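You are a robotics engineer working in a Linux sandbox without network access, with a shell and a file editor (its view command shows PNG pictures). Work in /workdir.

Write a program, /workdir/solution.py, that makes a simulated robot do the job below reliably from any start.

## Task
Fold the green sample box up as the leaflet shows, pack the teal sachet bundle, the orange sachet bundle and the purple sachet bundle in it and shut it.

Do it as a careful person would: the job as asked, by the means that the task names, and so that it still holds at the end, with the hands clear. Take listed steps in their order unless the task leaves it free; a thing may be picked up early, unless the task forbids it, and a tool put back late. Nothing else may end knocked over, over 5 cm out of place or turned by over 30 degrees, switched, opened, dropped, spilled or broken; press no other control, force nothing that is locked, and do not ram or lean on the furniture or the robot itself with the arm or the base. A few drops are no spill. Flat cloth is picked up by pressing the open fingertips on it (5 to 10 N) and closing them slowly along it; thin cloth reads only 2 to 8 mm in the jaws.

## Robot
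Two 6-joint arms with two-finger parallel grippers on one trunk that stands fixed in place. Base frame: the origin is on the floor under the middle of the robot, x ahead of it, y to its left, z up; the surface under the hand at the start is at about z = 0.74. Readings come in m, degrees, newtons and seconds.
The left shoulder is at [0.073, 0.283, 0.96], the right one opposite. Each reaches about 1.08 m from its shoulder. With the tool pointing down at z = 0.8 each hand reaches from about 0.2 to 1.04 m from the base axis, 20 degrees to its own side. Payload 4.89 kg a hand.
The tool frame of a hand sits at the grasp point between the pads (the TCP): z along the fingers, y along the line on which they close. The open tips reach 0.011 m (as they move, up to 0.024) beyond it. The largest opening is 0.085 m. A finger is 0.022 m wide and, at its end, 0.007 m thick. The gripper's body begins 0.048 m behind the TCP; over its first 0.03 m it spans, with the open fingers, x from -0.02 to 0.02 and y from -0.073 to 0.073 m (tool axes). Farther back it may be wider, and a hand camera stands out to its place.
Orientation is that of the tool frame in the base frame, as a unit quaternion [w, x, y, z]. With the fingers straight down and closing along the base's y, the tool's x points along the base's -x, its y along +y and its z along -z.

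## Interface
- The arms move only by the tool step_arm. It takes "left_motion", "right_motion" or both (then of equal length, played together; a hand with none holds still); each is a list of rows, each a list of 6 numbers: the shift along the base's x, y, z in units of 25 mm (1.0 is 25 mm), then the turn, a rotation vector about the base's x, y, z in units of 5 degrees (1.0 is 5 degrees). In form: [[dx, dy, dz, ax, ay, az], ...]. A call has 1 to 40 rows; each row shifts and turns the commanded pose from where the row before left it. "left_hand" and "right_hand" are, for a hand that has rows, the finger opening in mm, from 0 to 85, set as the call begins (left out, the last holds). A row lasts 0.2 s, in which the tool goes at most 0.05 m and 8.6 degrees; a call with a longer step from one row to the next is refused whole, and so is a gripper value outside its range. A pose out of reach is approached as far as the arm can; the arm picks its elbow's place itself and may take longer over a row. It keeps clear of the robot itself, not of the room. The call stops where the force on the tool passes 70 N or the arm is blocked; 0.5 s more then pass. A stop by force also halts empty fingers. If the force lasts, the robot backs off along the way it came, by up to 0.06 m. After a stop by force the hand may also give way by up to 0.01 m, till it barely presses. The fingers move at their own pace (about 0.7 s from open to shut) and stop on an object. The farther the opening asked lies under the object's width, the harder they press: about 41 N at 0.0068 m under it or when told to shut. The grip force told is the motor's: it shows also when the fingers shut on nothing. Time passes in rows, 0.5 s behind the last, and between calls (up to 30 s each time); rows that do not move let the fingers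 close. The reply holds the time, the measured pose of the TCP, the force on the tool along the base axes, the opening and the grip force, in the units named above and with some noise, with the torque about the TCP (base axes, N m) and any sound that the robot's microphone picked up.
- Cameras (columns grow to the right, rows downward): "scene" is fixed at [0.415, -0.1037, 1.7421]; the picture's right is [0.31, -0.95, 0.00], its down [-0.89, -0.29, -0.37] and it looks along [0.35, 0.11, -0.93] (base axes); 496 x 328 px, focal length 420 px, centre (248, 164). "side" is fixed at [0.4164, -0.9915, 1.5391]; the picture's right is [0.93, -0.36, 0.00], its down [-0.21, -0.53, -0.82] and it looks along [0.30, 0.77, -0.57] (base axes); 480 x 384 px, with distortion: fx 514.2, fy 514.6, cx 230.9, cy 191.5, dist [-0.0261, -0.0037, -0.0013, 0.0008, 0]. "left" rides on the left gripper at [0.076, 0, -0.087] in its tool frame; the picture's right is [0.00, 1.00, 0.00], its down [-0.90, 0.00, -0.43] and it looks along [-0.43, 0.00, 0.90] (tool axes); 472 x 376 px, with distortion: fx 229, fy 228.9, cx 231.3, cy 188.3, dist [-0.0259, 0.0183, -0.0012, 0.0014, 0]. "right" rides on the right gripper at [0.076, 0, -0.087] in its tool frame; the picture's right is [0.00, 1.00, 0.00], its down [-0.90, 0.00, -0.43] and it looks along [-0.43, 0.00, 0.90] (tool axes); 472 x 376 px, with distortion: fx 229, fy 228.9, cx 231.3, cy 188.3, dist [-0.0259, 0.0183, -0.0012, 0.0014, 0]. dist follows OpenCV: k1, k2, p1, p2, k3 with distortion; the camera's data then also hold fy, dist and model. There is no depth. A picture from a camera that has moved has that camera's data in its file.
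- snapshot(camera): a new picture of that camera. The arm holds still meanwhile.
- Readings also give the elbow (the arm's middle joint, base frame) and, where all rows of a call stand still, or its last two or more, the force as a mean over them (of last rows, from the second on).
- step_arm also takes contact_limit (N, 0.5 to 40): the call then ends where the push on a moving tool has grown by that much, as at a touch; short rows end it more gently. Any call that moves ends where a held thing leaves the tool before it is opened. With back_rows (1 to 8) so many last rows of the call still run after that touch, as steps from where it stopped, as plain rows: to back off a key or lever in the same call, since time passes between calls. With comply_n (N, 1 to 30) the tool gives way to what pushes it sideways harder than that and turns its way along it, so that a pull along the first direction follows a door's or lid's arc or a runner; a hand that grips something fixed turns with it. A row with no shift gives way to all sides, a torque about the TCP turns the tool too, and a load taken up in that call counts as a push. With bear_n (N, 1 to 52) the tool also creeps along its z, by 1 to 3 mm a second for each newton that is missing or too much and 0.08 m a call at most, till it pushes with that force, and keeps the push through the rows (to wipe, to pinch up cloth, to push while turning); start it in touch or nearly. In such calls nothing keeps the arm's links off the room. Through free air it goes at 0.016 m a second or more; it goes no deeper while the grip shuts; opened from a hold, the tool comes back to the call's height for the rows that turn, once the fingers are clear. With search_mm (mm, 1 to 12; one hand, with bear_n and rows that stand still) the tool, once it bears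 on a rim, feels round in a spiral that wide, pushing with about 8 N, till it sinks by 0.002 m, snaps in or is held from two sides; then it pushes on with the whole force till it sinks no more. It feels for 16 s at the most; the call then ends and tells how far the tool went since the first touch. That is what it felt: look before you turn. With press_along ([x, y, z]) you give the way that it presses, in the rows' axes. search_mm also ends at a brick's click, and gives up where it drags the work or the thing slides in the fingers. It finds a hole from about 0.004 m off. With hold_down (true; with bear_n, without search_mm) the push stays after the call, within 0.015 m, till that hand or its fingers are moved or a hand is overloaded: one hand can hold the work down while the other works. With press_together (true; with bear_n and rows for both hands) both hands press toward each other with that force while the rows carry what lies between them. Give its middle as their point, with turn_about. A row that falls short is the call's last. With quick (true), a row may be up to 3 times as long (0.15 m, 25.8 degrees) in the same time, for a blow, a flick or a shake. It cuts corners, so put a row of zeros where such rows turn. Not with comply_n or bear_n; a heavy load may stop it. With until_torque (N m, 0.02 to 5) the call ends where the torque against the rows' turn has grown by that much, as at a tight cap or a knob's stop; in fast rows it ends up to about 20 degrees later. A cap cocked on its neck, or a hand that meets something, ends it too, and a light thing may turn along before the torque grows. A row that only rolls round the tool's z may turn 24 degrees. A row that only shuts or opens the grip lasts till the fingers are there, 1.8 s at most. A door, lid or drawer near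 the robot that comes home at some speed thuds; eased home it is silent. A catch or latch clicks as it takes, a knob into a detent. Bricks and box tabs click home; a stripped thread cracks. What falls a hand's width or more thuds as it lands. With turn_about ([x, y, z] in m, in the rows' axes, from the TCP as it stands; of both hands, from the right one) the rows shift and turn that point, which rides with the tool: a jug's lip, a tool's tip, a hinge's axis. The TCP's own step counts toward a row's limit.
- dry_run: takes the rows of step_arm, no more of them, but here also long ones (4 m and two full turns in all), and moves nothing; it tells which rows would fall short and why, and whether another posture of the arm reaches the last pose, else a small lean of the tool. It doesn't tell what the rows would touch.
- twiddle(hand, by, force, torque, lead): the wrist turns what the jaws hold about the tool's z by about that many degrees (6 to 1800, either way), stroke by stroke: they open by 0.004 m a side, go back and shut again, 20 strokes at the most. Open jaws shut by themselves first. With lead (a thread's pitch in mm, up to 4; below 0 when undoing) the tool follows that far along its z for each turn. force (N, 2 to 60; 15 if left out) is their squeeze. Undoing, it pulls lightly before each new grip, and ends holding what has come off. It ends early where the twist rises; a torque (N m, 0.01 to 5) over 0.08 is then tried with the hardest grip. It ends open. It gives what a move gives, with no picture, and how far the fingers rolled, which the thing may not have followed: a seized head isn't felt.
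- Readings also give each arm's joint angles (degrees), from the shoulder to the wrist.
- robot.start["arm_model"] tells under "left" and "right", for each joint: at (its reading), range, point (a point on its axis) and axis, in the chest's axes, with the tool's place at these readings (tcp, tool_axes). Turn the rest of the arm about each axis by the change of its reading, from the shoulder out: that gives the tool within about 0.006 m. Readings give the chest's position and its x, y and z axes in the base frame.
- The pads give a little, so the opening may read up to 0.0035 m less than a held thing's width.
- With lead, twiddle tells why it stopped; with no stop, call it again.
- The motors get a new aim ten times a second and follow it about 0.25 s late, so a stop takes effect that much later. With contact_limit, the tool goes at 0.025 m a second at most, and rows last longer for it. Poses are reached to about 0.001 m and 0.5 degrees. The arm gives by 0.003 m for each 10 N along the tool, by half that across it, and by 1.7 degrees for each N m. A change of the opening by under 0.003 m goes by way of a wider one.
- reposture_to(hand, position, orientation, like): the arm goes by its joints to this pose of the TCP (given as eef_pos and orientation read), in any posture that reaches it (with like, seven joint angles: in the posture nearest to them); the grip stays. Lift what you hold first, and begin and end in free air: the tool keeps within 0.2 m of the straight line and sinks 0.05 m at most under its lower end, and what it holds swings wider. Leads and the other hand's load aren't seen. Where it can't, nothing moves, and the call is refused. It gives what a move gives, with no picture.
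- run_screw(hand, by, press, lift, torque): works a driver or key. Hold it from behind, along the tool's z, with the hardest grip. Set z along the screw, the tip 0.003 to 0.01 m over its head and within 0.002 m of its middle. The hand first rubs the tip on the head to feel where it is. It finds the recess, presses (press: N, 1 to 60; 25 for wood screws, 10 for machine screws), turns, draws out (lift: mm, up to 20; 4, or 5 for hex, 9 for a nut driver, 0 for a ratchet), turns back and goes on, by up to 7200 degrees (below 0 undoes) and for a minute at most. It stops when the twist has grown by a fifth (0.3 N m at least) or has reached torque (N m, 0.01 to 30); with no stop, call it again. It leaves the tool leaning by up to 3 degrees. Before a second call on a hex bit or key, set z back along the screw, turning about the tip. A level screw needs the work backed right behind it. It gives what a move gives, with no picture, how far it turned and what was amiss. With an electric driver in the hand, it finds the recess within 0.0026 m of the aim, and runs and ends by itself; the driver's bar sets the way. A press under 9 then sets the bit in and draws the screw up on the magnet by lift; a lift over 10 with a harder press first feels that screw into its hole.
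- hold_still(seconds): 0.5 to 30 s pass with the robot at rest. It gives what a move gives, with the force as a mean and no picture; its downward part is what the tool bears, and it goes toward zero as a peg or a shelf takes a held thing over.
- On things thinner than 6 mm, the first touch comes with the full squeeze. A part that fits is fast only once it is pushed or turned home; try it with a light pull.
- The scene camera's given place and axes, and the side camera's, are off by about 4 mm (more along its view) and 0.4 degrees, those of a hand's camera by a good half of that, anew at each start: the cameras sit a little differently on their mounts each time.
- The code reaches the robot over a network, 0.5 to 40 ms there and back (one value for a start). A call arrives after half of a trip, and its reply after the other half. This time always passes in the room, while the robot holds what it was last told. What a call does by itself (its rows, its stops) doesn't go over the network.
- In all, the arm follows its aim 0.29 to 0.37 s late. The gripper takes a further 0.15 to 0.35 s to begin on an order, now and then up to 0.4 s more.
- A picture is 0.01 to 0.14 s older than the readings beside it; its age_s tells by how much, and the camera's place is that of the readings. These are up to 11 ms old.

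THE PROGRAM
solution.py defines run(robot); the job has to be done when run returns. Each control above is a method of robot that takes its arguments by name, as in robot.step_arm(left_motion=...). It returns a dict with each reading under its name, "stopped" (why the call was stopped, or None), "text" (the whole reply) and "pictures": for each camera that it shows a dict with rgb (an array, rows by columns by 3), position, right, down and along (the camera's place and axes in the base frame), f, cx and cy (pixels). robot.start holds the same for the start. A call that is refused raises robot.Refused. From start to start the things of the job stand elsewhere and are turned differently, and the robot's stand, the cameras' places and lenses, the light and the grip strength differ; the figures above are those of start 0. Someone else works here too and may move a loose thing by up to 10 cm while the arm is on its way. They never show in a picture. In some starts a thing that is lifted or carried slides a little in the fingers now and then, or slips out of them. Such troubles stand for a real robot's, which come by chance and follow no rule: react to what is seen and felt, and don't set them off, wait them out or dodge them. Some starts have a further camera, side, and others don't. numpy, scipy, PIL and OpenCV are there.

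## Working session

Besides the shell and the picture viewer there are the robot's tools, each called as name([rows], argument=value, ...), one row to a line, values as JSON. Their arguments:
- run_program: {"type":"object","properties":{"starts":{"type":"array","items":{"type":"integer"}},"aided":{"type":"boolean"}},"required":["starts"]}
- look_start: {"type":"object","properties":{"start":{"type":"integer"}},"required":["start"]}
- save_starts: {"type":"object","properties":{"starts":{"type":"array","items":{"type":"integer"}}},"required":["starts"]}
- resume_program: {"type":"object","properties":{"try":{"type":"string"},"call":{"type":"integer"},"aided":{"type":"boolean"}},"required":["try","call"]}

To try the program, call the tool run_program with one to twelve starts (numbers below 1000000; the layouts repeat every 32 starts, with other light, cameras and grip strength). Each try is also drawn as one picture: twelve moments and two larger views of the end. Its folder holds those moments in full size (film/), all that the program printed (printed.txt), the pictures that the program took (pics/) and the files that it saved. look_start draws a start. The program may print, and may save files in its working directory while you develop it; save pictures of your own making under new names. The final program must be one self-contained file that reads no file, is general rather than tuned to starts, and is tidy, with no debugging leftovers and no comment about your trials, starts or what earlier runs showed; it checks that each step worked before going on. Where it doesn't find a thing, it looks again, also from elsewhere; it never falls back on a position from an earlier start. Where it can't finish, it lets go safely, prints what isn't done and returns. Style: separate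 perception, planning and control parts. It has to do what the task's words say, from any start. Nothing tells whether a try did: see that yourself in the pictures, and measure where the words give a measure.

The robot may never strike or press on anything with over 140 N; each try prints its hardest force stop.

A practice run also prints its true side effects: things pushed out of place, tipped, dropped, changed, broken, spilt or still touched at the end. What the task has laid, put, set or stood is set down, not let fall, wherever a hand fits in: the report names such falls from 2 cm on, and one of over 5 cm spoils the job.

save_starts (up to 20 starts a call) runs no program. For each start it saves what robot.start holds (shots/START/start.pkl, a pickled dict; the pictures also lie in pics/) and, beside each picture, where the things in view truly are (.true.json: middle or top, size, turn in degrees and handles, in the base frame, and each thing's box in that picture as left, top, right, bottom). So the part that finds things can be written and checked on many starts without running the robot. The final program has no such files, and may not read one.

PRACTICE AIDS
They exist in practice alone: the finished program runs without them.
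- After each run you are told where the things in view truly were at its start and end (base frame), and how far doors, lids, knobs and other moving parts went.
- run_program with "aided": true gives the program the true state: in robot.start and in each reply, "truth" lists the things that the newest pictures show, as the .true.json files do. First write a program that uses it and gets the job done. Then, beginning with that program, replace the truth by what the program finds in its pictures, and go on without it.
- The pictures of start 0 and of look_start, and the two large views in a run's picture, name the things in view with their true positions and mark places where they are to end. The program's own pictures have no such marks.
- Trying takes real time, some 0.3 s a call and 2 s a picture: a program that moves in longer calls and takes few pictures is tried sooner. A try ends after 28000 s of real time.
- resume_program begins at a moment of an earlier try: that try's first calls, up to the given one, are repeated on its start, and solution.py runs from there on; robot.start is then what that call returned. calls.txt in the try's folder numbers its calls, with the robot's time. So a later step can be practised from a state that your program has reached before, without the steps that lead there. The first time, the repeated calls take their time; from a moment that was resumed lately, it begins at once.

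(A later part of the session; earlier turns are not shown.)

```bash
cd /workdir; cat src/c_control.py src/d_planning.py
```

```text
# ======================================================================================
# Control
# ======================================================================================

ROW_UNITS = np.array([25, 25, 25, 5, 5, 5])


def leg(first, last):
    """The shift and the rotation vector that lead from one pose to another."""
    return np.r_[last.p - first.p, Rotation.from_matrix(last.R @ first.R.T).as_rotvec(degrees=True)]


def pairwise(items):
    return zip(items, items[1:])


class Hands:
    """Leads the two tools along paths, which are lists of poses of the TCP in the base frame."""

    def __init__(self, robot):
        self.robot = robot
        self.reply = robot.start
        self.aim = {hand: self.pose(hand) for hand in SIDE}
        self.clicks = 0
        self.fell_short = False

    def pose(self, hand):
        w, x, y, z = self.reply[f"{hand}_orientation"]
        return Pose(np.array(self.reply[f"{hand}_eef_pos"]) * 1000, Rotation.from_quat([x, y, z, w]).as_matrix())

    def opening(self, hand):
        return self.reply[f"{hand}_opening"] * 1000

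    def holds(self, hand):
        return self.opening(hand) > 0.7 and self.reply[f"{hand}_grasp_force"] > 6

    def force(self, hand):
        return np.array(self.reply.get(f"{hand}_mean force", self.reply[f"{hand}_force"]))

    def _call(self, rows, grips, **options):
        arguments = {f"{hand}_motion": np.asarray(motion, float).tolist() for hand, motion in rows.items()}
        arguments.update({f"{hand}_hand": float(width) for hand, width in grips.items()})
        self.reply = self.robot.step_arm(**arguments, **options)
        self.clicks += "click" in str(self.reply.get("heard"))
        for hand in rows:
            if self.reply["stopped"] or np.linalg.norm(self.force(hand)) < 2.5:
                self.aim[hand] = self.pose(hand)
        stopped = self.reply["stopped"]
        if "out of reach" in self.reply["text"] or stopped and not re.search("as much as was asked|left the tool", stopped):
            self.aim.update({hand: self.pose(hand) for hand in rows})
            self.fell_short = not stopped
            raise Mishap(stopped or "an arm fell short of its pose")
        return stopped

    def follow(self, paths, speed=40.0, swing=8.0, grips=None, carrying=False, **options):
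        """Runs paths of equal length together, by at most speed mm and swing degrees a row.

        Returns why the robot stopped on the way, or None. The robot also stops when something
        leaves the fingers, which matters only while a hand is carrying.
        """
        marks = self._spread({hand: self.aim[hand] for hand in paths}, paths, speed, swing)
        self.spare = min(getattr(self, "spare", 999), *(spare_reach(hand, mark[hand]) for mark in marks for hand in paths))  # dev
        if any(spare_reach(hand, mark[hand]) < 0 for mark in marks for hand in paths):
            self.fell_short = True
            raise Mishap("a pose is out of reach")
        while marks:
            batch, marks = marks[:40], marks[40:]
            rows = {hand: [leg(a, b) / ROW_UNITS for a, b in pairwise([self.aim[hand]] + [mark[hand] for mark in batch])]
                    for hand in paths}
            self.aim.update(batch[-1])
            stopped = self._call(rows, grips or {}, **options)
            if stopped and (carrying or "left the tool" not in stopped):
                return stopped
            if stopped:
                marks = batch[int(re.search(r"row (\d+)", stopped)[1]) - 1:] + marks
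            if marks:
                marks = self._spread({hand: self.aim[hand] for hand in paths},
                                     {hand: [mark[hand] for mark in marks] for hand in paths}, speed, swing)
        return None

    @staticmethod
    def _spread(last, paths, speed, swing):
        """The poses of the hands at the end of each row."""
        marks = []
        for poses in zip(*paths.values()):
            legs = {hand: leg(last[hand], pose) for hand, pose in zip(paths, poses)}
            longest = max(max(np.linalg.norm(way[:3]) / speed, np.linalg.norm(way[3:]) / swing) for way in legs.values())
            for part in np.linspace(0, 1, max(1, int(np.ceil(longest - 0.02))) + 1)[1:]:
                marks.append({hand: Pose(last[hand].p + part * way[:3], turn(way[3:], part) @ last[hand].R)
                              for hand, way in legs.items()})
            last = marks[-1]
        return marks

    def move(self, hand, *path, grip=None, **how):
        return self.follow({hand: list(path)}, grips=None if grip is None else {hand: grip}, **how)

    def travel(self, paths, **how):
        """Like follow, through free air: a wrist that has far to turn takes the way that its stops allow."""
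        for hand, path in paths.items():
            first, last = self.aim[hand], path[0]
            if abs(wrist_roll(hand, first) - wrist_roll(hand, last)) > 135:
                self.move(hand, Pose((first.p + last.p) / 2, turn(Z_AXIS, -90) @ facing()), swing=8.5)
        return self.follow(paths, speed=48, swing=8.5, **how)

    def grip(self, hand, width, rows=4):
        self._call({hand: np.zeros((rows, 6))}, {hand: width})

    def touch_down(self, hand, pose, beyond=8.0, limit=3.0, **how):
        """Lowers the tool to a pose and a little beyond, till it meets something; returns how far over the pose it is."""
        self.move(hand, pose.shifted(z=-beyond), speed=3.0, contact_limit=limit, **how)
        return self.pose(hand).p[2] - pose.p[2]

    def press_to(self, hand, pose):
        """Presses the tool down to the height of a pose, making up for the way in which the arm gives."""
        for _ in range(2):
            self.move(hand, self.aim[hand].shifted(z=np.clip(pose.p[2] - self.pose(hand).p[2], -6, 0)), speed=3)

    def hold_down(self, hand, force, grip=None, rows=8):
        """Keeps the tool pushing straight down till that hand is moved again."""
        self._call({hand: np.zeros((rows, 6))}, {} if grip is None else {hand: grip},
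                   bear_n=force, hold_down=True, press_along=[0, 0, -1])
        self.aim[hand] = self.pose(hand)

    def wait(self, seconds):
        self.reply = self.robot.hold_still(seconds=seconds)
# ======================================================================================
# Planning: tool poses in the box frame
# ======================================================================================

RIDGE = PANELS["flap"].pivot[1]           # Y of the flap's crease on the flat blank
RIDGE_GRIP = 31.0                         # the opening that bends the flap enough to pass behind the front wall


def arm_plane(hand, pose):
    """From the shoulder to the wrist, and the heading of the arm, when its tool has this pose in the base frame."""
    s = SIDE[hand]
    wrist = pose.p - 242 * pose.R[:, 2] - (60, -420 * s, 960)
    return wrist, np.degrees(np.arctan2(wrist[1], wrist[0]) - s * np.arcsin(134 / np.hypot(*wrist[:2])))


def spare_reach(hand, pose):
    """How much further the arm could stretch."""
    wrist, heading = arm_plane(hand, pose)
    across = np.array([-sin(heading), cos(heading), 0])
    offset = np.cross(pose.R[:, 2], across)
    return 815 - np.linalg.norm(wrist - 134 * SIDE[hand] * across - 100 * offset / np.linalg.norm(offset))


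def wrist_roll(hand, pose):
    """About the angle of the arm's last joint, for a tool that points down."""
    return wrap(arm_plane(hand, pose)[1] - pose.yaw + 180)


def tip_length(opening):
    """How far the fingertips reach beyond the TCP."""
    return np.interp(opening, [0, 20, 40, 60, 85], [24, 24, 22.4, 19, 10.9])


def facing(spin=0.0, lean_x=0.0, lean_y=0.0):
    """A tool that points down and leans toward X and Y. Unspun, it closes along X with its camera toward -Y."""
    up = np.array([np.tan(np.radians(lean_x)), np.tan(np.radians(lean_y)), 1.0])
    lean = Rotation.align_vectors([up], [Z_AXIS])[0].as_matrix()
    return lean @ turn(Z_AXIS, spin) @ np.array([[0, -1, 0], [-1, 0, 0], [0, 0, -1]])


def tips(x, y, z, R, opening=0.0):
    """The tool pose that has the middle between the fingertips at a point."""
    return Pose((x, y, z), R).along(-tip_length(opening))


def pushing(point, normal, R, opening=0.0):
    """The tool pose at which a fingertip touches a surface at a point; normal looks at the finger."""
    toward = -R.T @ normal
    corner = np.array([11 * np.tanh(4 * toward[0]), (opening / 2 + 5) * np.tanh(8 * toward[1]), tip_length(opening) - 4])
    return Pose(np.asarray(point) - R @ corner + 4 * np.linalg.norm(toward[1:]) * np.asarray(normal), R)


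def panel_push(name, point, angles, R, opening=0.0):
    """The tool pose that pushes on the outside of a panel, at a point of the flat blank, with creases at these angles."""
    box = Box(Pose())
    box.angles.update(angles)
    placed = box.placements()[name]
    return pushing(placed((*point, 0)), -placed.R[:, 2], R, opening)


def behind_lid(hand, first, last):
    """Tool poses with which a finger behind the lid turns it and the back wall from one angle to another."""
    s = SIDE[hand]
    return [tips(*about((0, HALF_DEPTH, CARD / 2), X_AXIS, angle)((64 * s, 224, -27)), facing(0, 59 * s)) for angle in steps(first, last, 5)]


def on_back(angle, reach):
    """The tool pose that bears on the overturned back wall or lid, at a distance from the wall's crease."""
    return panel_push("back", (20, HALF_DEPTH + reach), {"back": angle}, facing(0, np.interp(reach, [55, 175], [8, 45]), 8))


def flap_pinch(hand, back, lid, flap):
    """The tool pose that has the tuck flap between its pads, coming from beyond its corner."""
    s = SIDE[hand]
    box = Box(Pose())
    box.angles.update(back=back, lid=lid, flap=flap)
    ahead, across = np.array([-s * sin(30), -cos(30), 0]), np.array([s * cos(30), -sin(30), 0])
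    return box.placements()["flap"] @ tips(48 * s, 226, CARD / 2, np.c_[across, np.cross(ahead, across), ahead])


def lid_frame(tilt):
    """The placement of the lid when it leans forward from the upright by tilt."""
    return Box(Pose()).with_angles({"back": 90, "lid": tilt}).placements()["lid"]


def over_ridge(tilt, depth):
    """The tool that has the crease between lid and flap so deep between its fingers."""
    lean = np.interp(tilt, [-12, 29, 66], [-8, 0, -37])
    return tips(*lid_frame(tilt)((10, RIDGE, CARD / 2)), facing(90, 0, lean), RIDGE_GRIP).along(depth)


def astride_ridge(tilt, lean, behind):
    """The tool with its rear fingertip on the lid, behind the crease. The more it leans forward, the farther the other bends the flap."""
    R = facing(90, 0, lean)
    return tips(*(lid_frame(tilt)((10, RIDGE - behind, 0)) + RIDGE_GRIP / 2 * R[:, 1]), R, RIDGE_GRIP)


def front_pinch(hand, angle, x, height=24.0, lean=0.0):
    """The tool pose that has the front wall between its pads."""
    upright = tips(x, -HALF_DEPTH, height, facing(90 * SIDE[hand], lean * SIDE[hand]))
    return about((0, -HALF_DEPTH, CARD / 2), X_AXIS, 90 - angle) @ upright


def side_push(hand, reach, outer, top=0.0):
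    """The tool pose that pushes on a side wall, at a distance from the middle of the flat blank."""
    s, creases = SIDE[hand], side_creases(hand)
    R = facing(-90 * s, s * np.interp(top, [30, 90], [50, 35]), -8)
    return panel_push(creases[2], (reach * s, -5), dict(zip(creases, (outer, top, top / 5))), R)


def straddle(s, x, z, lean, opening):
    """The open tool over a side wall, with the inner edge of its outer fingertip at (x, z)."""
    return tips(s * (x - opening / 2 * cos(lean)), 0, z + opening / 2 * sin(lean), facing(0, s * lean), opening)


VIEWS = {                                 # the right camera's place, and its tool's spin and leans
    "overview": ((170, -260, 340), (0, 22, -28)),
    "oblique": ((250, -160, 340), (50, 24, -14)),
    "lookout": ((235, -35, 340), (90, 14, 0)),
    "wide": ((400, -230, 380), (-15, 0, -22)),
}


def viewpoint(hand, view):
    """The tool pose for one of the views; those of the left hand are mirror images."""
    s = SIDE[hand]
    (x, y, z), (spin, lean_x, lean_y) = VIEWS[view]
    R = facing(s * spin, s * lean_x, lean_y)
    return Pose((s * x, y, z) - R @ CAMERA_PLACE, R)


# ======================================================================================
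# Planning: sliding the blank and moving the bundles, in the base frame
# ======================================================================================

BUNDLE_ROOM = 60.0                        # from a bundle's middle to whatever moves past it
HOVER = 70.0                              # of a hand over its grasp, when it looks


def folding_edge(table):
    """The place of the blank at which its front wall juts out over the table's edge."""
    return lying(table.edge + 67, -35, TABLE_Z, -90)


def work_place(table):
    """The place of the box at which both hands reach all round it."""
    return lying(min(table.edge + 78, 738), -35, TABLE_Z, -90)


def is_near(pose, goal, x, y, yaw):
    return bool(np.all(np.abs(leg(pose, goal)[[0, 1, 5]]) < (x, y, yaw)))


@dataclass
class Pocket:
    """An inner corner of the blank's outline into which the shut fingers fit."""
    point: tuple
    outward: tuple
    spin: float

    def tool(self, gap=0.0, z=0.0):
        return tips(*(np.array(self.point) + gap * np.array(self.outward)), z, facing(self.spin))


def cages(sense):
    """Pairs of pockets in which two fingers have the blank caught and can turn it this way (+1 or -1)."""
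    def by_ear(s, t):
        return Pocket((159.5 * s, 63.5 * t), (s, t), 0)

    def by_wing(s):
        return Pocket((127.5 * s, 111), (1.3 * s, 0.45), 90)

    s = -sense
    return [(by_ear(s, 1), by_ear(-s, -1)), (by_wing(s), by_ear(-s, -1)), (by_wing(s), by_wing(-s)),
            (Pocket((-104.5 * s, 211), (-s, 1), 0), by_ear(s, -1))]


BLANK_MIDDLE = np.array([0.0, 45.0, 0.0])
BLANK_RIM = raised(np.vstack([panel.rim(12.0)[0] for panel in PANELS.values()]), 0)
HAND_ROOM = raised([(s * x, y) for s in (-1, 1) for x, y in ((285, -10), (285, 45), (230, 70), (170, 90))]
                   + [(x, 224) for x in (150, 200, 250)], 0)


def blank_route(start, goal, turning_point, swing):
    """Places of the blank: to a turning point, round by swing and on to the goal; straight if there is no such point."""
    first, last = np.r_[start(BLANK_MIDDLE)[:2], start.yaw], np.r_[goal(BLANK_MIDDLE)[:2], start.yaw + swing]
    corners = [first, last] if turning_point is None else [first, np.r_[turning_point, first[2]], np.r_[turning_point, last[2]], last]
    route = [start]
    for a, b in pairwise(corners):
        for part in steps(0, 1, 12 / max(np.linalg.norm((b - a) * (1, 1, 4)), 1))[1:]:
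            x, y, yaw = a + part * (b - a)
            route.append(lying(x, y, TABLE_Z, yaw) @ Pose(-BLANK_MIDDLE))
    return route


@dataclass
class Stroke:
    """A part of a route through which the blank is led with the fingers in one pair of pockets."""
    places: list
    pockets: dict                         # by hand
    overhang: float                       # how far a finger gets beyond the table's edge


def longest_stroke(route, table, margin):
    """The stroke that gets farthest along a route, with some margin of reach."""
    strokes, ahead = [], route[min(len(route) - 1, 12)]
    turned = np.cumsum([0] + [wrap(b.yaw - a.yaw) for a, b in pairwise(route)])
    for sense, cage in [(sense, cage) for sense in (1, -1) for cage in cages(sense)]:
        pockets = dict(zip(SIDE, sorted(cage, key=lambda pocket: -route[0]((*pocket.point, 0))[1])))
        for hand, pocket in pockets.items():
            pocket.spin = min(pocket.spin, pocket.spin - 180, key=lambda spin: abs(wrist_roll(hand, ahead @ Pose(R=facing(spin)))))
        stroke, fingers = Stroke([], pockets, 0.0), {hand: pocket.tool() for hand, pocket in pockets.items()}
        for place in route[:np.sum(sense * turned > -0.5)]:
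            tools = {hand: place @ finger for hand, finger in fingers.items()}
            overhang = table.edge - min(tool.p[0] for tool in tools.values())
            if overhang > 115 - margin or tools["left"].p[1] - tools["right"].p[1] < 160 + 2 * margin or any(
                    spare_reach(hand, tool.shifted(z=40)) < 10 + margin or abs(wrist_roll(hand, tool)) > 163 - margin / 2
                    for hand, tool in tools.items()):
                break
            stroke.places.append(place)
            stroke.overhang = max(stroke.overhang, overhang)
        strokes.append(stroke)
    return max(strokes, key=lambda stroke: len(stroke.places) - stroke.overhang / 30)


def swept(route):
    """A tree of the points that the blank passes on a route and that the hands need at its end."""
    return cKDTree(np.vstack([place(BLANK_RIM) for place in route] + [route[-1](HAND_ROOM)]))


def in_the_way(bundles, points):
    return [colour for colour, pose in bundles.items() if points.query(pose.p)[0] < BUNDLE_ROOM]


def plan_slide(start, table, bundles):
    """The best route of the blank to the table's edge, and its first stroke."""
    goal = folding_edge(table)
    swing = wrap(goal.yaw - start.yaw)
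    swings = [swing, swing - 360 * np.sign(swing)] if abs(swing) > 130 else [swing]
    points = [None, start(BLANK_MIDDLE)[:2]] + list(product(table.edge + np.arange(70, 171, 25), (-130, -60, 0, 60, 130)))
    room = min(14, table.clearance(start(BLANK_RIM)).min() - 1)
    support = min(table.edge + 60, start(BLANK_MIDDLE)[0] - 1)
    options = []
    for swing, point in product(swings, points):
        route = blank_route(start, goal, point, swing)
        if all(table.clearance(place(BLANK_RIM)).min() >= room and place(BLANK_MIDDLE)[0] >= support for place in route):
            options.append((len(route) + 30 * len(in_the_way(bundles, swept(route))), route))
    best = np.inf, None, None
    for cost, route in sorted(options, key=lambda option: option[0]):
        strokes, rest = [], route
        while len(rest) > 1 and len(strokes) < 4 and cost < best[0]:
            strokes.append(longest_stroke(rest, table, margin=12 if strokes else 0))
            cost += 30 + strokes[-1].overhang / 2
            rest = rest[max(len(strokes[-1].places) - 1, 0):]
        if len(rest) == 1 and cost < best[0]:
            best = cost, route, strokes[0]
    if best[1] is None:
        raise Unfinished("the blank cannot be slid to the table's edge")
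    return best[1:]


@dataclass
class Grasp:
    hand: str
    seat: Pose                            # under the bundle's middle, turned so that the jaws close along its X
    tool: Pose                            # in the frame of the seat
    width: float
    opening: float


def hand_balls(opening):
    """Rows of middle and radius of balls that cover a hand, in its tool frame."""
    jaws = [(0, s * y, z, r) for s in (-1, 1) for y, z, r in ((opening / 2 + 3, 10, 7), (opening / 2 + 9, -20, 10), (50, -62, 22))]
    return np.array(jaws + [(0, 0, -90, 45), (0, 0, -160, 50), (84, 0, -87, 24), (-38, 0, -110, 18)])


def standing_card(box):
    """A tree of points on those parts of the box that stand up from the table."""
    points = []
    for name, placed in box.placements().items():
        rim = raised(PANELS[name].rim(8.0)[0], CARD / 2)
        points += [placed(rim + part * (rim.mean(axis=0) - rim)) for part in (0, 0.25, 0.5, 0.75)]
    points = np.vstack(points)
    return cKDTree(points[points[:, 2] > TABLE_Z + 10])


def plan_grasp(bundle, others, box, for_packing):
    """The best way to take a bundle with the fingertips at half its height, or None."""
    card, grasps = standing_card(box), []
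    spins, leans = ((90, 270), (14, 24)) if for_packing else ((0, 90, 180, 270), (8, 20, 32, 42, 45))
    for hand, spin, lean, play in product(SIDE, spins, leans, (20, 10)):
        width, short = BUNDLE[1 if spin % 180 else 0], 12 * (lean > 42)
        grasp = Grasp(hand, bundle @ lying(0, 0, 0, spin), tips(0, -short, 9 + 11 * sin(lean), facing(0, 0, -lean), width),
                      width, min(width + play, 85))
        tool, balls = grasp.seat @ grasp.tool, hand_balls(grasp.opening)
        fingers = tool([(x, s * (grasp.opening / 2 + thick), 20) for x in (-11, 0, 11) for s in (-1, 1) for thick in (0, 9)])
        gaps = [np.max(np.abs(other.inverse()(fingers)[:, :2]) - BUNDLE[:2] / 2, axis=1).min() for other in others]
        gap = min(*gaps, *(card.query(tool(balls[:, :3]))[0] - balls[:, 3]), 8)
        spare, roll = spare_reach(hand, tool.shifted(z=HOVER)), abs(wrist_roll(hand, tool))
        if gap > 0 and spare > 12 and roll < 150:
            grasps.append((3 * gap + 0.4 * min(spare, 50) + play - lean / 2 - roll / 8 - 3 * width - SIDE[hand] * bundle.p[1] / 20, grasp))
    return max(grasps, key=lambda grasp: grasp[0])[1] if grasps else None


def plan_parking(grasp, others, box, table, keep_off):
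    """The nearest seat, clear of a tree of points, from which a bundle can later be taken for packing."""
    spots = MAP_POINTS[::5, ::5].reshape(-1, 3)
    spots = spots[(spots[:, 0] > table.edge + 60) & (table.clearance(spots) > 60) & (keep_off.query(spots)[0] > BUNDLE_ROOM + 16)]
    lengthwise = lying(0, 0, 0, 90 * (grasp.width == BUNDLE[1]))
    for spot in sorted(spots, key=lambda spot: np.linalg.norm(spot - grasp.seat.p)):
        seat = Pose(spot, grasp.seat.R)
        if (all(np.linalg.norm(spot - other.p) > 115 for other in others)
                and spare_reach(grasp.hand, (seat @ grasp.tool).shifted(z=HOVER)) > 20
                and abs(wrist_roll(grasp.hand, seat @ grasp.tool)) < 160
                and plan_grasp(seat.shifted(x=20) @ lengthwise, others, box, for_packing=True)):
            return seat
    raise Unfinished("there is no free place for a bundle")


def way_round(stand, point, z):
    """Places by which a bundle or a hand gets from beside the box to a point without meeting the lid."""
    x, y, _ = stand.inverse()(point)
    beside = np.sign(x) * np.clip(abs(x), 200 if y < 0 else 270, 270)
    return [stand((beside, -15, z))] + ([stand((beside, y, z))] if y > 20 and abs(x) < 270 else [])
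```

```bash
cd /workdir; cat src/e_bench.py src/f_folding.py
```

```text
# ======================================================================================
# The bench: what is known of the things on it, and moves in the box frame
# ======================================================================================

TRIES = 3


class Bench:
    def __init__(self, robot):
        self.hands, self.eyes = Hands(robot), Eyes(robot)
        self.box, self.table = None, None
        self.bundles = {}                 # poses by colour
        self.locked = set()               # creases that cannot move any more
        self.confirmed = self.doubted = False

    def stand(self):
        """A frame at the box that is square to the robot, however the box is turned."""
        x, y, _ = self.box.pose((0, 25, 0)) if self.box else (760, 0, 0)
        return lying(np.clip(x, 640, 780), np.clip(y, -60, 60), TABLE_Z, -90)

    def withdraw(self, view="lookout"):
        self.hands.travel({hand: [self.stand() @ viewpoint(hand, view)] for hand in SIDE}, grips=dict.fromkeys(SIDE, 85))

    def pictures_from(self, view):
        self.withdraw(view)
        return self.eyes.shoot(*CAMERAS)

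    def survey(self):
        """Finds the blank, the bundles and the table, and calibrates the cameras on the blank."""
        for _ in range(TRIES):
            pictures = self.pictures_from("wide")
            self.box = find_blank(pictures)
            for view in ("overview", "oblique", "lookout"):
                pictures += self.pictures_from(view)
            blank = find_blank(pictures[-6:])
            if blank and is_near((self.box or blank).pose, blank.pose, 14, 14, 4):
                break
        else:
            raise Unfinished("the flat box is not to be seen lying still")
        self.box = self.eyes.calibrate(pictures, blank)
        for colour in COLOURS:
            self.find_bundle(colour, pictures)
        self.table = Table(pictures, self.box, self.bundles)
        self.mark("survey")

    def look(self, expected=()):
        """Withdraws the hands and finds the box, some of whose creases should by now be at the expected angles."""
        supposed = self.box.with_angles(dict(expected))
        bent = [name for name in CREASES if name not in self.locked
                and (abs(supposed.angles[name]) > 10 or name in expected or PANELS[name].parent in self.locked)]
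        for view in ("lookout", "overview", "wide"):
            box = find_box(self.pictures_from(view), supposed, bent, doubtful=expected)
            if box:
                self.confirmed, self.doubted = self.doubted and is_near(box.pose, self.box.pose, 6, 6, 3), False
                self.update(box)
                self.mark("look")
                return
        raise Unfinished("the box is not to be seen")

    def update(self, box):
        """Takes note of a new state of the box; what is packed has moved with it."""
        motion = box.pose @ self.box.pose.inverse()
        self.bundles = {colour: motion @ pose if pose.p[2] > TABLE_Z + 1 else pose for colour, pose in self.bundles.items()}
        self.box = box

    def lock(self, angles):
        """Takes note that some creases are from now on held at these angles."""
        self.box.angles.update(angles)
        self.locked.update(angles)

    def confirm(self):
        """Before the box is first touched after a look, makes sure that it is still there."""
        if not self.confirmed and has_moved(self.eyes.shoot("scene")[0], self.box, self.table):
            self.doubted = True
            raise Mishap("the box is no longer where it was")
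        self.confirmed = True

    def floor_under(self, point):
        x, y, _ = np.abs(self.box.pose.inverse()(point))
        return CARD if x < HALF_WIDTH and y < HALF_DEPTH else 0.0

    def find_bundle(self, colour, pictures=()):
        """Finds a bundle in these pictures or else in new ones, from one view after another."""
        for view in (None, "overview", "wide", "lookout", "oblique"):
            pictures = self.pictures_from(view) if view else pictures
            spot = spot_bundle(pictures, colour) if pictures else None
            if spot is not None:
                fits = [fit_bundle(picture, colour, spot, self.floor_under(spot)) for picture in pictures]
                self.bundles[colour] = max(fits, key=lambda fit: fit[1])[0]
                return
        raise Unfinished(f"the {colour} bundle is not to be seen")

    def inspect_bundles(self, hand, near):
        """Measures, with a hand's camera, the bundles that should be near a point; returns the colours of those seen."""
        picture, seen = self.eyes.shoot(hand)[0], []
        for colour, known in self.bundles.items():
            if np.linalg.norm((known.p - near)[:2]) < 120:
                pose, quality = fit_bundle(picture, colour, known.p, self.floor_under(known.p))
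                self.mark(f"inspect {colour} {quality:.2f}", colour, pose)
                if quality > 0.68:
                    self.bundles[colour] = pose
                    seen.append(colour)
        return seen

    def others(self, colour):
        return [pose for name, pose in self.bundles.items() if name != colour]

    def go(self, hand, *path, **how):
        return self.hands.move(hand, *(self.box.pose @ pose for pose in path), **how)

    def here(self, hand):
        return self.box.pose.inverse() @ self.hands.aim[hand]

    def back_off(self):
        """Sets down whatever is held and draws both hands straight back."""
        for hand in SIDE:
            if self.hands.holds(hand):
                self.hands.touch_down(hand, self.hands.pose(hand), beyond=100)
                self.hands.grip(hand, min(max(self.hands.opening(hand) + 8, 30), 85))
        for hand in SIDE:
            tool = self.hands.pose(hand)
            if tool.p[2] < TABLE_Z + 220:
                clear = tool.along(-70)
                self.hands.move(hand, clear, clear.shifted(x=-20, z=max(TABLE_Z + 170 - clear.p[2], 0)), speed=20)
# ======================================================================================
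# Skills: the box
# ======================================================================================

CREASING = 4.0                            # seconds for which a crease is kept bent, so that it takes a set


def slide(bench, stroke):
    """Leads the flat blank through a stroke, caught between the shut fingers of both hands."""
    hands, first, last = bench.hands, stroke.places[:1], stroke.places[-1:]

    def caged(places, gap, z):
        """A finger keeps clear of the table's edge; well beyond it, where the card may sag, it goes lower."""
        paths = {hand: [place @ pocket.tool(gap, z) for place in places] for hand, pocket in stroke.pockets.items()}
        return {hand: [tool.shifted(z=np.interp(tool.p[0] - bench.table.edge, [-64, -28, 20, 32], [-6, 1.5, 1.5, 0])) for tool in path]
                for hand, path in paths.items()}

    hands.travel(caged(first, 8, 50), grips=dict.fromkeys(SIDE, 0))
    hands.follow(caged(first, 8, 7), speed=20)
    bench.confirm()
    for hand in SIDE:
        if hands.touch_down(hand, caged(first, 8, 0)[hand][0], beyond=3, limit=2) > CARD / 2:
            raise Mishap("a finger came down on the card")
    hands.follow(caged(first, 1, -0.6), speed=4)
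    bench.mark("caged")
    if hands.follow(caged(stroke.places, 1, -0.6), speed=5, contact_limit=25):
        raise Mishap("the blank does not slide freely")
    bench.update(Box(last[0], bench.box.angles))
    bench.mark("slid")
    hands.follow(caged(last, 7, 1), speed=8)
    hands.follow(caged(last, 7, 50))


def hold(bench, hand, point, R, opening=85, over=100, force=35):
    """Pins the box to the table with the fingertips."""
    pose = tips(*point, R, opening)
    bench.go(hand, pose.shifted(z=over), grip=opening)
    bench.confirm()
    bench.go(hand, pose.shifted(z=12), speed=20)
    if bench.hands.touch_down(hand, bench.box.pose @ pose) > 9:
        raise Mishap("the fingers did not get down on the card")
    bench.hands.hold_down(hand, force)


def lift_off(bench, hand):
    bench.go(hand, bench.here(hand).shifted(z=90))


def pinch_front(bench, hand, x, **how):
    pose = front_pinch(hand, bench.box.angles["front"], x, **how)
    bench.go(hand, pose.along(-65), grip=35)
    bench.confirm()
    bench.go(hand, pose, speed=20)
    bench.hands.grip(hand, 0)
    bench.mark(f"pinched {bench.hands.opening(hand):.1f}")
    if not bench.hands.holds(hand):
        raise Mishap("the front wall is not between the fingers")


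def let_go(bench, hand):
    bench.hands.grip(hand, 30, 2)
    bench.go(hand, bench.here(hand).along(-70))


def shift_box(bench, goal):
    """Draws the box to a place by its front wall."""
    hand = "left" if bench.box.pose.p[1] > 0 else "right"
    pinch_front(bench, hand, 0, height=32)
    bench.hands.move(hand, goal @ bench.here(hand), speed=10, swing=4)
    bench.update(Box(goal, bench.box.angles))
    let_go(bench, hand)


def fold_front(bench):
    """Pushes the front wall up from beneath, where it juts out over the table's edge."""
    arc = [panel_push("front", (50, -97), {"front": angle}, facing(0, 8, np.interp(angle, [20, 100], [-48, -28])))
           for angle in steps(-15, 142, 5)]
    bench.go("right", arc[0].shifted(y=-35, z=80), grip=0)
    hold(bench, "left", (-35, 8, CARD), facing(), over=80)
    bench.go("right", arc[0].shifted(y=-35), arc[0], speed=15)
    bench.go("right", *arc)
    bench.hands.wait(CREASING)
    bench.mark("front bent")
    bench.go("right", *arc[:15:-1], arc[16].shifted(y=-25, z=70))
    lift_off(bench, "left")


def lift_back(bench):
    """Lifts the blank by its front wall to get a finger under the lid, which then raises lid and back wall."""
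    R = facing(0, 59)
    bench.go("right", tips(150, 224, 120, R), grip=0)
    pinch_front(bench, "left", -20)
    bench.go("left", front_pinch("left", 70, -20).shifted(z=25), front_pinch("left", 50, -20).shifted(z=80), speed=10, swing=4)
    bench.mark("lifted")
    bench.go("right", tips(150, 224, 25, R), tips(64, 224, 25, R), speed=20)
    bench.go("left", front_pinch("left", 62, -20).shifted(z=1), speed=10, swing=4)
    bench.mark("set down")
    let_go(bench, "left")
    hold(bench, "left", (-20, -10, CARD), facing(0, 0, -18))
    bench.mark("held")
    bench.go("right", *behind_lid("right", 17, 108))
    bench.hands.wait(CREASING)
    bench.mark("back up")
    bench.go("right", *behind_lid("right", 108, 40))
    bench.go("right", bench.here("right").shifted(x=150))
    lift_off(bench, "left")


def fold_back(bench):
    """Bends the back wall so far over that it stays upright, with the holding hand out of the lid's way on the side wall."""
    arc = behind_lid("right", min(bench.box.angles["back"], 80) - 10, 135)
    inward = [on_back(137, reach) for reach in (170, 110, 50)]
    down = [on_back(angle, 50) for angle in steps(140, 160, 4)]
    bench.go("right", arc[0].shifted(x=150, z=40), grip=0)
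    hold(bench, "left", (-185, 0, CARD), facing(-90, -20), opening=60)
    bench.go("right", arc[0].shifted(x=150), *arc, *inward, speed=25)
    bench.go("right", *down)
    bench.mark("b inward")
    bench.hands.press_to("right", bench.box.pose @ down[-1])
    bench.hands.wait(CREASING)
    bench.mark(f"b bent {(bench.box.pose.inverse() @ bench.hands.pose('right')).p - down[-1].p}")
    bench.go("right", *down[::-2], *inward[::-1], *behind_lid("right", 135, 82), speed=25)
    bench.go("right", bench.here("right").shifted(x=130), bench.here("right").shifted(x=150, y=-80, z=60))
    lift_off(bench, "left")


def fold_ears(bench, hand):
    s = SIDE[hand]
    R = facing(0, 52 * s, -12)
    bench.go(hand, tips(230 * s, -40, 140, R), grip=0)
    hold(bench, OTHER[hand], (-18 * s, -5, CARD), facing(0, 0, -20))
    for wall, t in (("front", -1), ("back", 1)):
        ear, leaning = f"{hand} {wall} ear", bench.box.angles[wall]
        arc = [panel_push(ear, (143 * s, 70 * t), {wall: np.interp(angle, [0, 60, 135], [leaning, 89, min(leaning, 91) - 4]), ear: angle}, R)
               for angle in steps(min(bench.box.angles[ear], 0) - 20, 146, 8)]
        bench.go(hand, arc[0].shifted(x=55 * s, z=50), arc[0].shifted(x=40 * s), arc[0], speed=25)
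        bench.go(hand, *arc)
        bench.hands.wait(CREASING)
        bench.mark(ear)
        bench.go(hand, *arc[:-12:-1], arc[-12].shifted(x=50 * s, z=40))
    nudge = behind_lid(hand, 78, 106)
    beside = nudge[0].shifted(x=140 * s)
    bench.go(hand, tips(230 * s, -20, 140, R), beside, *nudge, speed=30)
    bench.mark("nudged")
    bench.go(hand, *nudge[::-1], beside, beside.shifted(y=-80, z=30), speed=30)
    lift_off(bench, OTHER[hand])


def raise_side(bench, hand):
    """Stands a side wall up, lifting the box to get a finger under it if need be. The front wall stays held upright."""
    s, holder, outer = SIDE[hand], OTHER[hand], bench.box.angles[f"{hand} outer"]
    R, x = facing(-90 * s, 50 * s), -35 * s
    bench.hands.travel({hand: [bench.box.pose @ tips(262 * s, -10, 60, R)]}, grips={hand: 0})
    pinch_front(bench, holder, x)
    bench.go(hand, tips(262 * s, -10, 12, R), speed=20)
    if outer < 25:
        bench.go(holder, front_pinch(holder, min(bench.box.angles["front"], 86) - 10, x).shifted(z=64), speed=10, swing=4)
        bench.go(hand, tips(205 * s, -10, 12, R), speed=20)
        bench.mark("under")
    bench.go(holder, front_pinch(holder, 89, x).shifted(z=-2), speed=10, swing=4)
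    bench.go(hand, *[side_push(hand, 202 if outer < 25 else 155, angle) for angle in steps(14, 80, 6)], speed=20)
    bench.mark("raised")


def roll_side(bench, hand):
    """Bends the top of a raised side wall over the ears and leads its end down inside, between the open fingers."""
    s = SIDE[hand]
    over = [side_push(hand, 178, 91, angle) for angle in steps(0, 96, 8)]
    bench.go(hand, *over, speed=6)
    bench.hands.wait(CREASING - 1)
    bench.mark("top bent")
    bench.go(hand, *over[::-2], tips(155 * s, -10, 55, over[0].R), tips(205 * s, -10, 70, over[0].R), speed=15)
    bench.go(hand, straddle(s, 190, 45, 48, 46), grip=46)
    bench.go(hand, straddle(s, 147, 54, 48, 46), straddle(s, 128, 53, 48, 46), straddle(s, 110, 45, 48, 46), speed=7)
    bench.go(hand, *[straddle(s, 110, np.interp(lean, [14, 48], [36, 45]), lean, 46) for lean in steps(48, 14, 4)])
    bench.mark("straddle")
    bench.go(hand, straddle(s, 110, 30, 7, 35), grip=35)


def lock_side(bench, hand):
    """Squeezes a double wall together, rocking it so that its tab rides over the floor, and presses it down till that clicks in."""
    s, clicks = SIDE[hand], bench.hands.clicks
    bench.go(hand, straddle(s, 110.5, 25, 0, 26), straddle(s, 110.5, 9, 0, 26), grip=26, speed=6)
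    bench.go(hand, straddle(s, 110, 9, 0, 17), grip=0, speed=1.5)
    for _ in range(2 * TRIES):
        width = bench.hands.opening(hand)
        bench.mark(f"squeezed {width:.1f}")
        if width < 11.5:
            break
        bench.go(hand, straddle(s, 110, 9, 5, width - 2), straddle(s, 110, 9, 0, max(width - 8, 9.6)), speed=2.5, swing=2)
    else:
        raise Mishap("the double wall does not close")
    bench.go(hand, straddle(s, 110, 9, 0, 9.6), speed=2.5)
    bench.hands.grip(hand, 26, 2)
    bench.go(hand, tips(105 * s, 0, 75, facing(), 26))
    bench.mark("opened")
    bench.go(hand, tips(104 * s, 0, 68, facing()), grip=0)
    if bench.hands.touch_down(hand, bench.box.pose @ tips(104 * s, 0, 60, facing())) > -6:
        bench.hands.hold_down(hand, 14)
        if bench.hands.clicks == clicks:
            bench.hands.hold_down(hand, 30)
    bench.mark("seated")
    bench.go(hand, tips(104 * s, 0, 110, facing()))


def fold_side(bench, hand):
    raise_side(bench, hand)
    roll_side(bench, hand)
    lock_side(bench, hand)
    let_go(bench, OTHER[hand])


def fold_wing(bench, hand):
    s, holder, wing = SIDE[hand], OTHER[hand], f"{hand} wing"
    R = facing(90 * s, 35 * s, -8)
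    arc = [panel_push(wing, (136 * s, 164), {"back": np.interp(angle, [0, 60, 135], [88, 88, 83]),
                                             "lid": np.interp(angle, [0, 30, 90, 135], [0, 7, 0, -6]), wing: angle}, R)
           for angle in steps(-25, 145, 8)]
    bench.go(hand, arc[0].shifted(x=70 * s, y=-40, z=60), grip=0)
    pinch_front(bench, holder, -45 * s, height=34, lean=20)
    bench.go(hand, arc[0].shifted(x=50 * s), arc[0], speed=25)
    bench.go(hand, *arc)
    bench.hands.wait(CREASING)
    bench.mark(wing)
    bench.go(hand, *arc[:10:-1], arc[10].shifted(x=45 * s, z=30), arc[10].shifted(x=60 * s, y=-50, z=110))
    let_go(bench, holder)


def fold_flap(bench):
    """Bends the tuck flap only so far that it keeps the spring with which it will hold the lid shut."""
    start = flap_pinch("right", *(bench.box.angles[name] for name in ("back", "lid", "flap")))
    bench.go("right", start.along(-70).shifted(z=50), grip=45)
    pinch_front(bench, "left", -45, height=34, lean=20)
    bench.go("right", start.along(-60), start, speed=15)
    bench.hands.grip("right", 0)
    bench.mark(f"flap pinched {bench.hands.opening('right'):.1f}")
    if not bench.hands.holds("right"):
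        raise Mishap("the flap is not between the fingers")
    arc = [flap_pinch("right", np.interp(angle, [60, 108], [84, 78]), np.interp(angle, [0, 108], [0, -14]), angle)
           for angle in steps(0, 108, 6)]
    bench.go("right", *arc)
    bench.hands.wait(CREASING - 1)
    bench.mark("flap bent")
    bench.go("right", *arc[:9:-1])
    bench.hands.grip("right", 20, 2)
    bench.go("right", bench.here("right").along(-70))
    let_go(bench, "left")


def shut_lid(bench):
    """Folds lid and flap to a wedge between the fingers, leads the flap in behind the front wall and bends the lid down.

    Meanwhile the other hand holds the box down by a side wall, with its fingers clear of the wing.
    """
    hands, angles = bench.hands, bench.box.angles
    first = angles["lid"] + 1.55 * (angles["back"] - 90)
    on_wall = tips(-113.5, 0, WALL + 1.5, facing(-90, -15), 60)
    tipping = [over_ridge(max(tilt, first), depth) for tilt, depth in ((first, -55), (first, -25), (5, -11), (15, -3), (25, 4))]
    wedged = [astride_ridge(tilt, 29 - tilt, 30) for tilt in steps(np.clip(first, 34, 66), 68, 2)]
    freed = [astride_ridge(68 + 9 * part, -39 + 45 * part, 30 - 7 * part) for part in steps(0, 1, 0.12)]
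    lowered = [astride_ridge(tilt, 6, 23) for tilt in steps(77, 93, 2)]
    hands.travel({"left": [bench.box.pose @ on_wall.along(-60).shifted(x=-40)], "right": [bench.box.pose @ tipping[0]]},
                 grips={"left": 60, "right": RIDGE_GRIP})
    bench.confirm()
    bench.go("left", on_wall.along(-20).shifted(x=-5), on_wall.shifted(z=8), speed=15)
    if abs(hands.touch_down("left", bench.box.pose @ on_wall)) > 5:
        raise Mishap("the fingers did not get down on the side wall")
    hands.hold_down("left", 25)
    bench.go("right", *tipping, speed=6)
    bench.mark("tipped")
    bench.go("right", *wedged[:5], speed=6)
    bench.mark("wedged")
    bench.go("right", *wedged[4:])
    bench.mark("flap in")
    bench.go("right", *freed)
    bench.mark("released")
    bench.go("right", *lowered, contact_limit=12)
    hands.wait(CREASING)
    bench.mark("lowered")
    bench.go("right", bench.here("right").shifted(y=-3, z=45), speed=8)
    bench.mark("off")
    bench.go("left", on_wall.along(-20), on_wall.along(-80).shifted(x=-60), speed=20)


def press_lid(bench):
    """Presses the lid, whose flap is already behind the front wall, home till a light touch finds that it stays there."""
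    level = tips(10, -28, WALL + CARD, facing(90))
    bench.go("right", level.shifted(z=70), grip=0)
    bench.confirm()
    bench.go("right", level.shifted(z=35), speed=12)
    for _ in range(TRIES):
        ajar = bench.hands.touch_down("right", bench.box.pose @ level, limit=2)
        bench.mark(f"ajar {ajar:.1f}")
        bench.hands.touch_down("right", bench.box.pose @ level, beyond=6, limit=6)
        bench.hands.wait(CREASING)
        bench.mark(f"down {bench.here('right').p[2] - level.p[2]:.1f}")
        bench.go("right", level.shifted(z=35), speed=8)
        if ajar < 1:
            return
    raise Mishap("the lid does not stay down")
```

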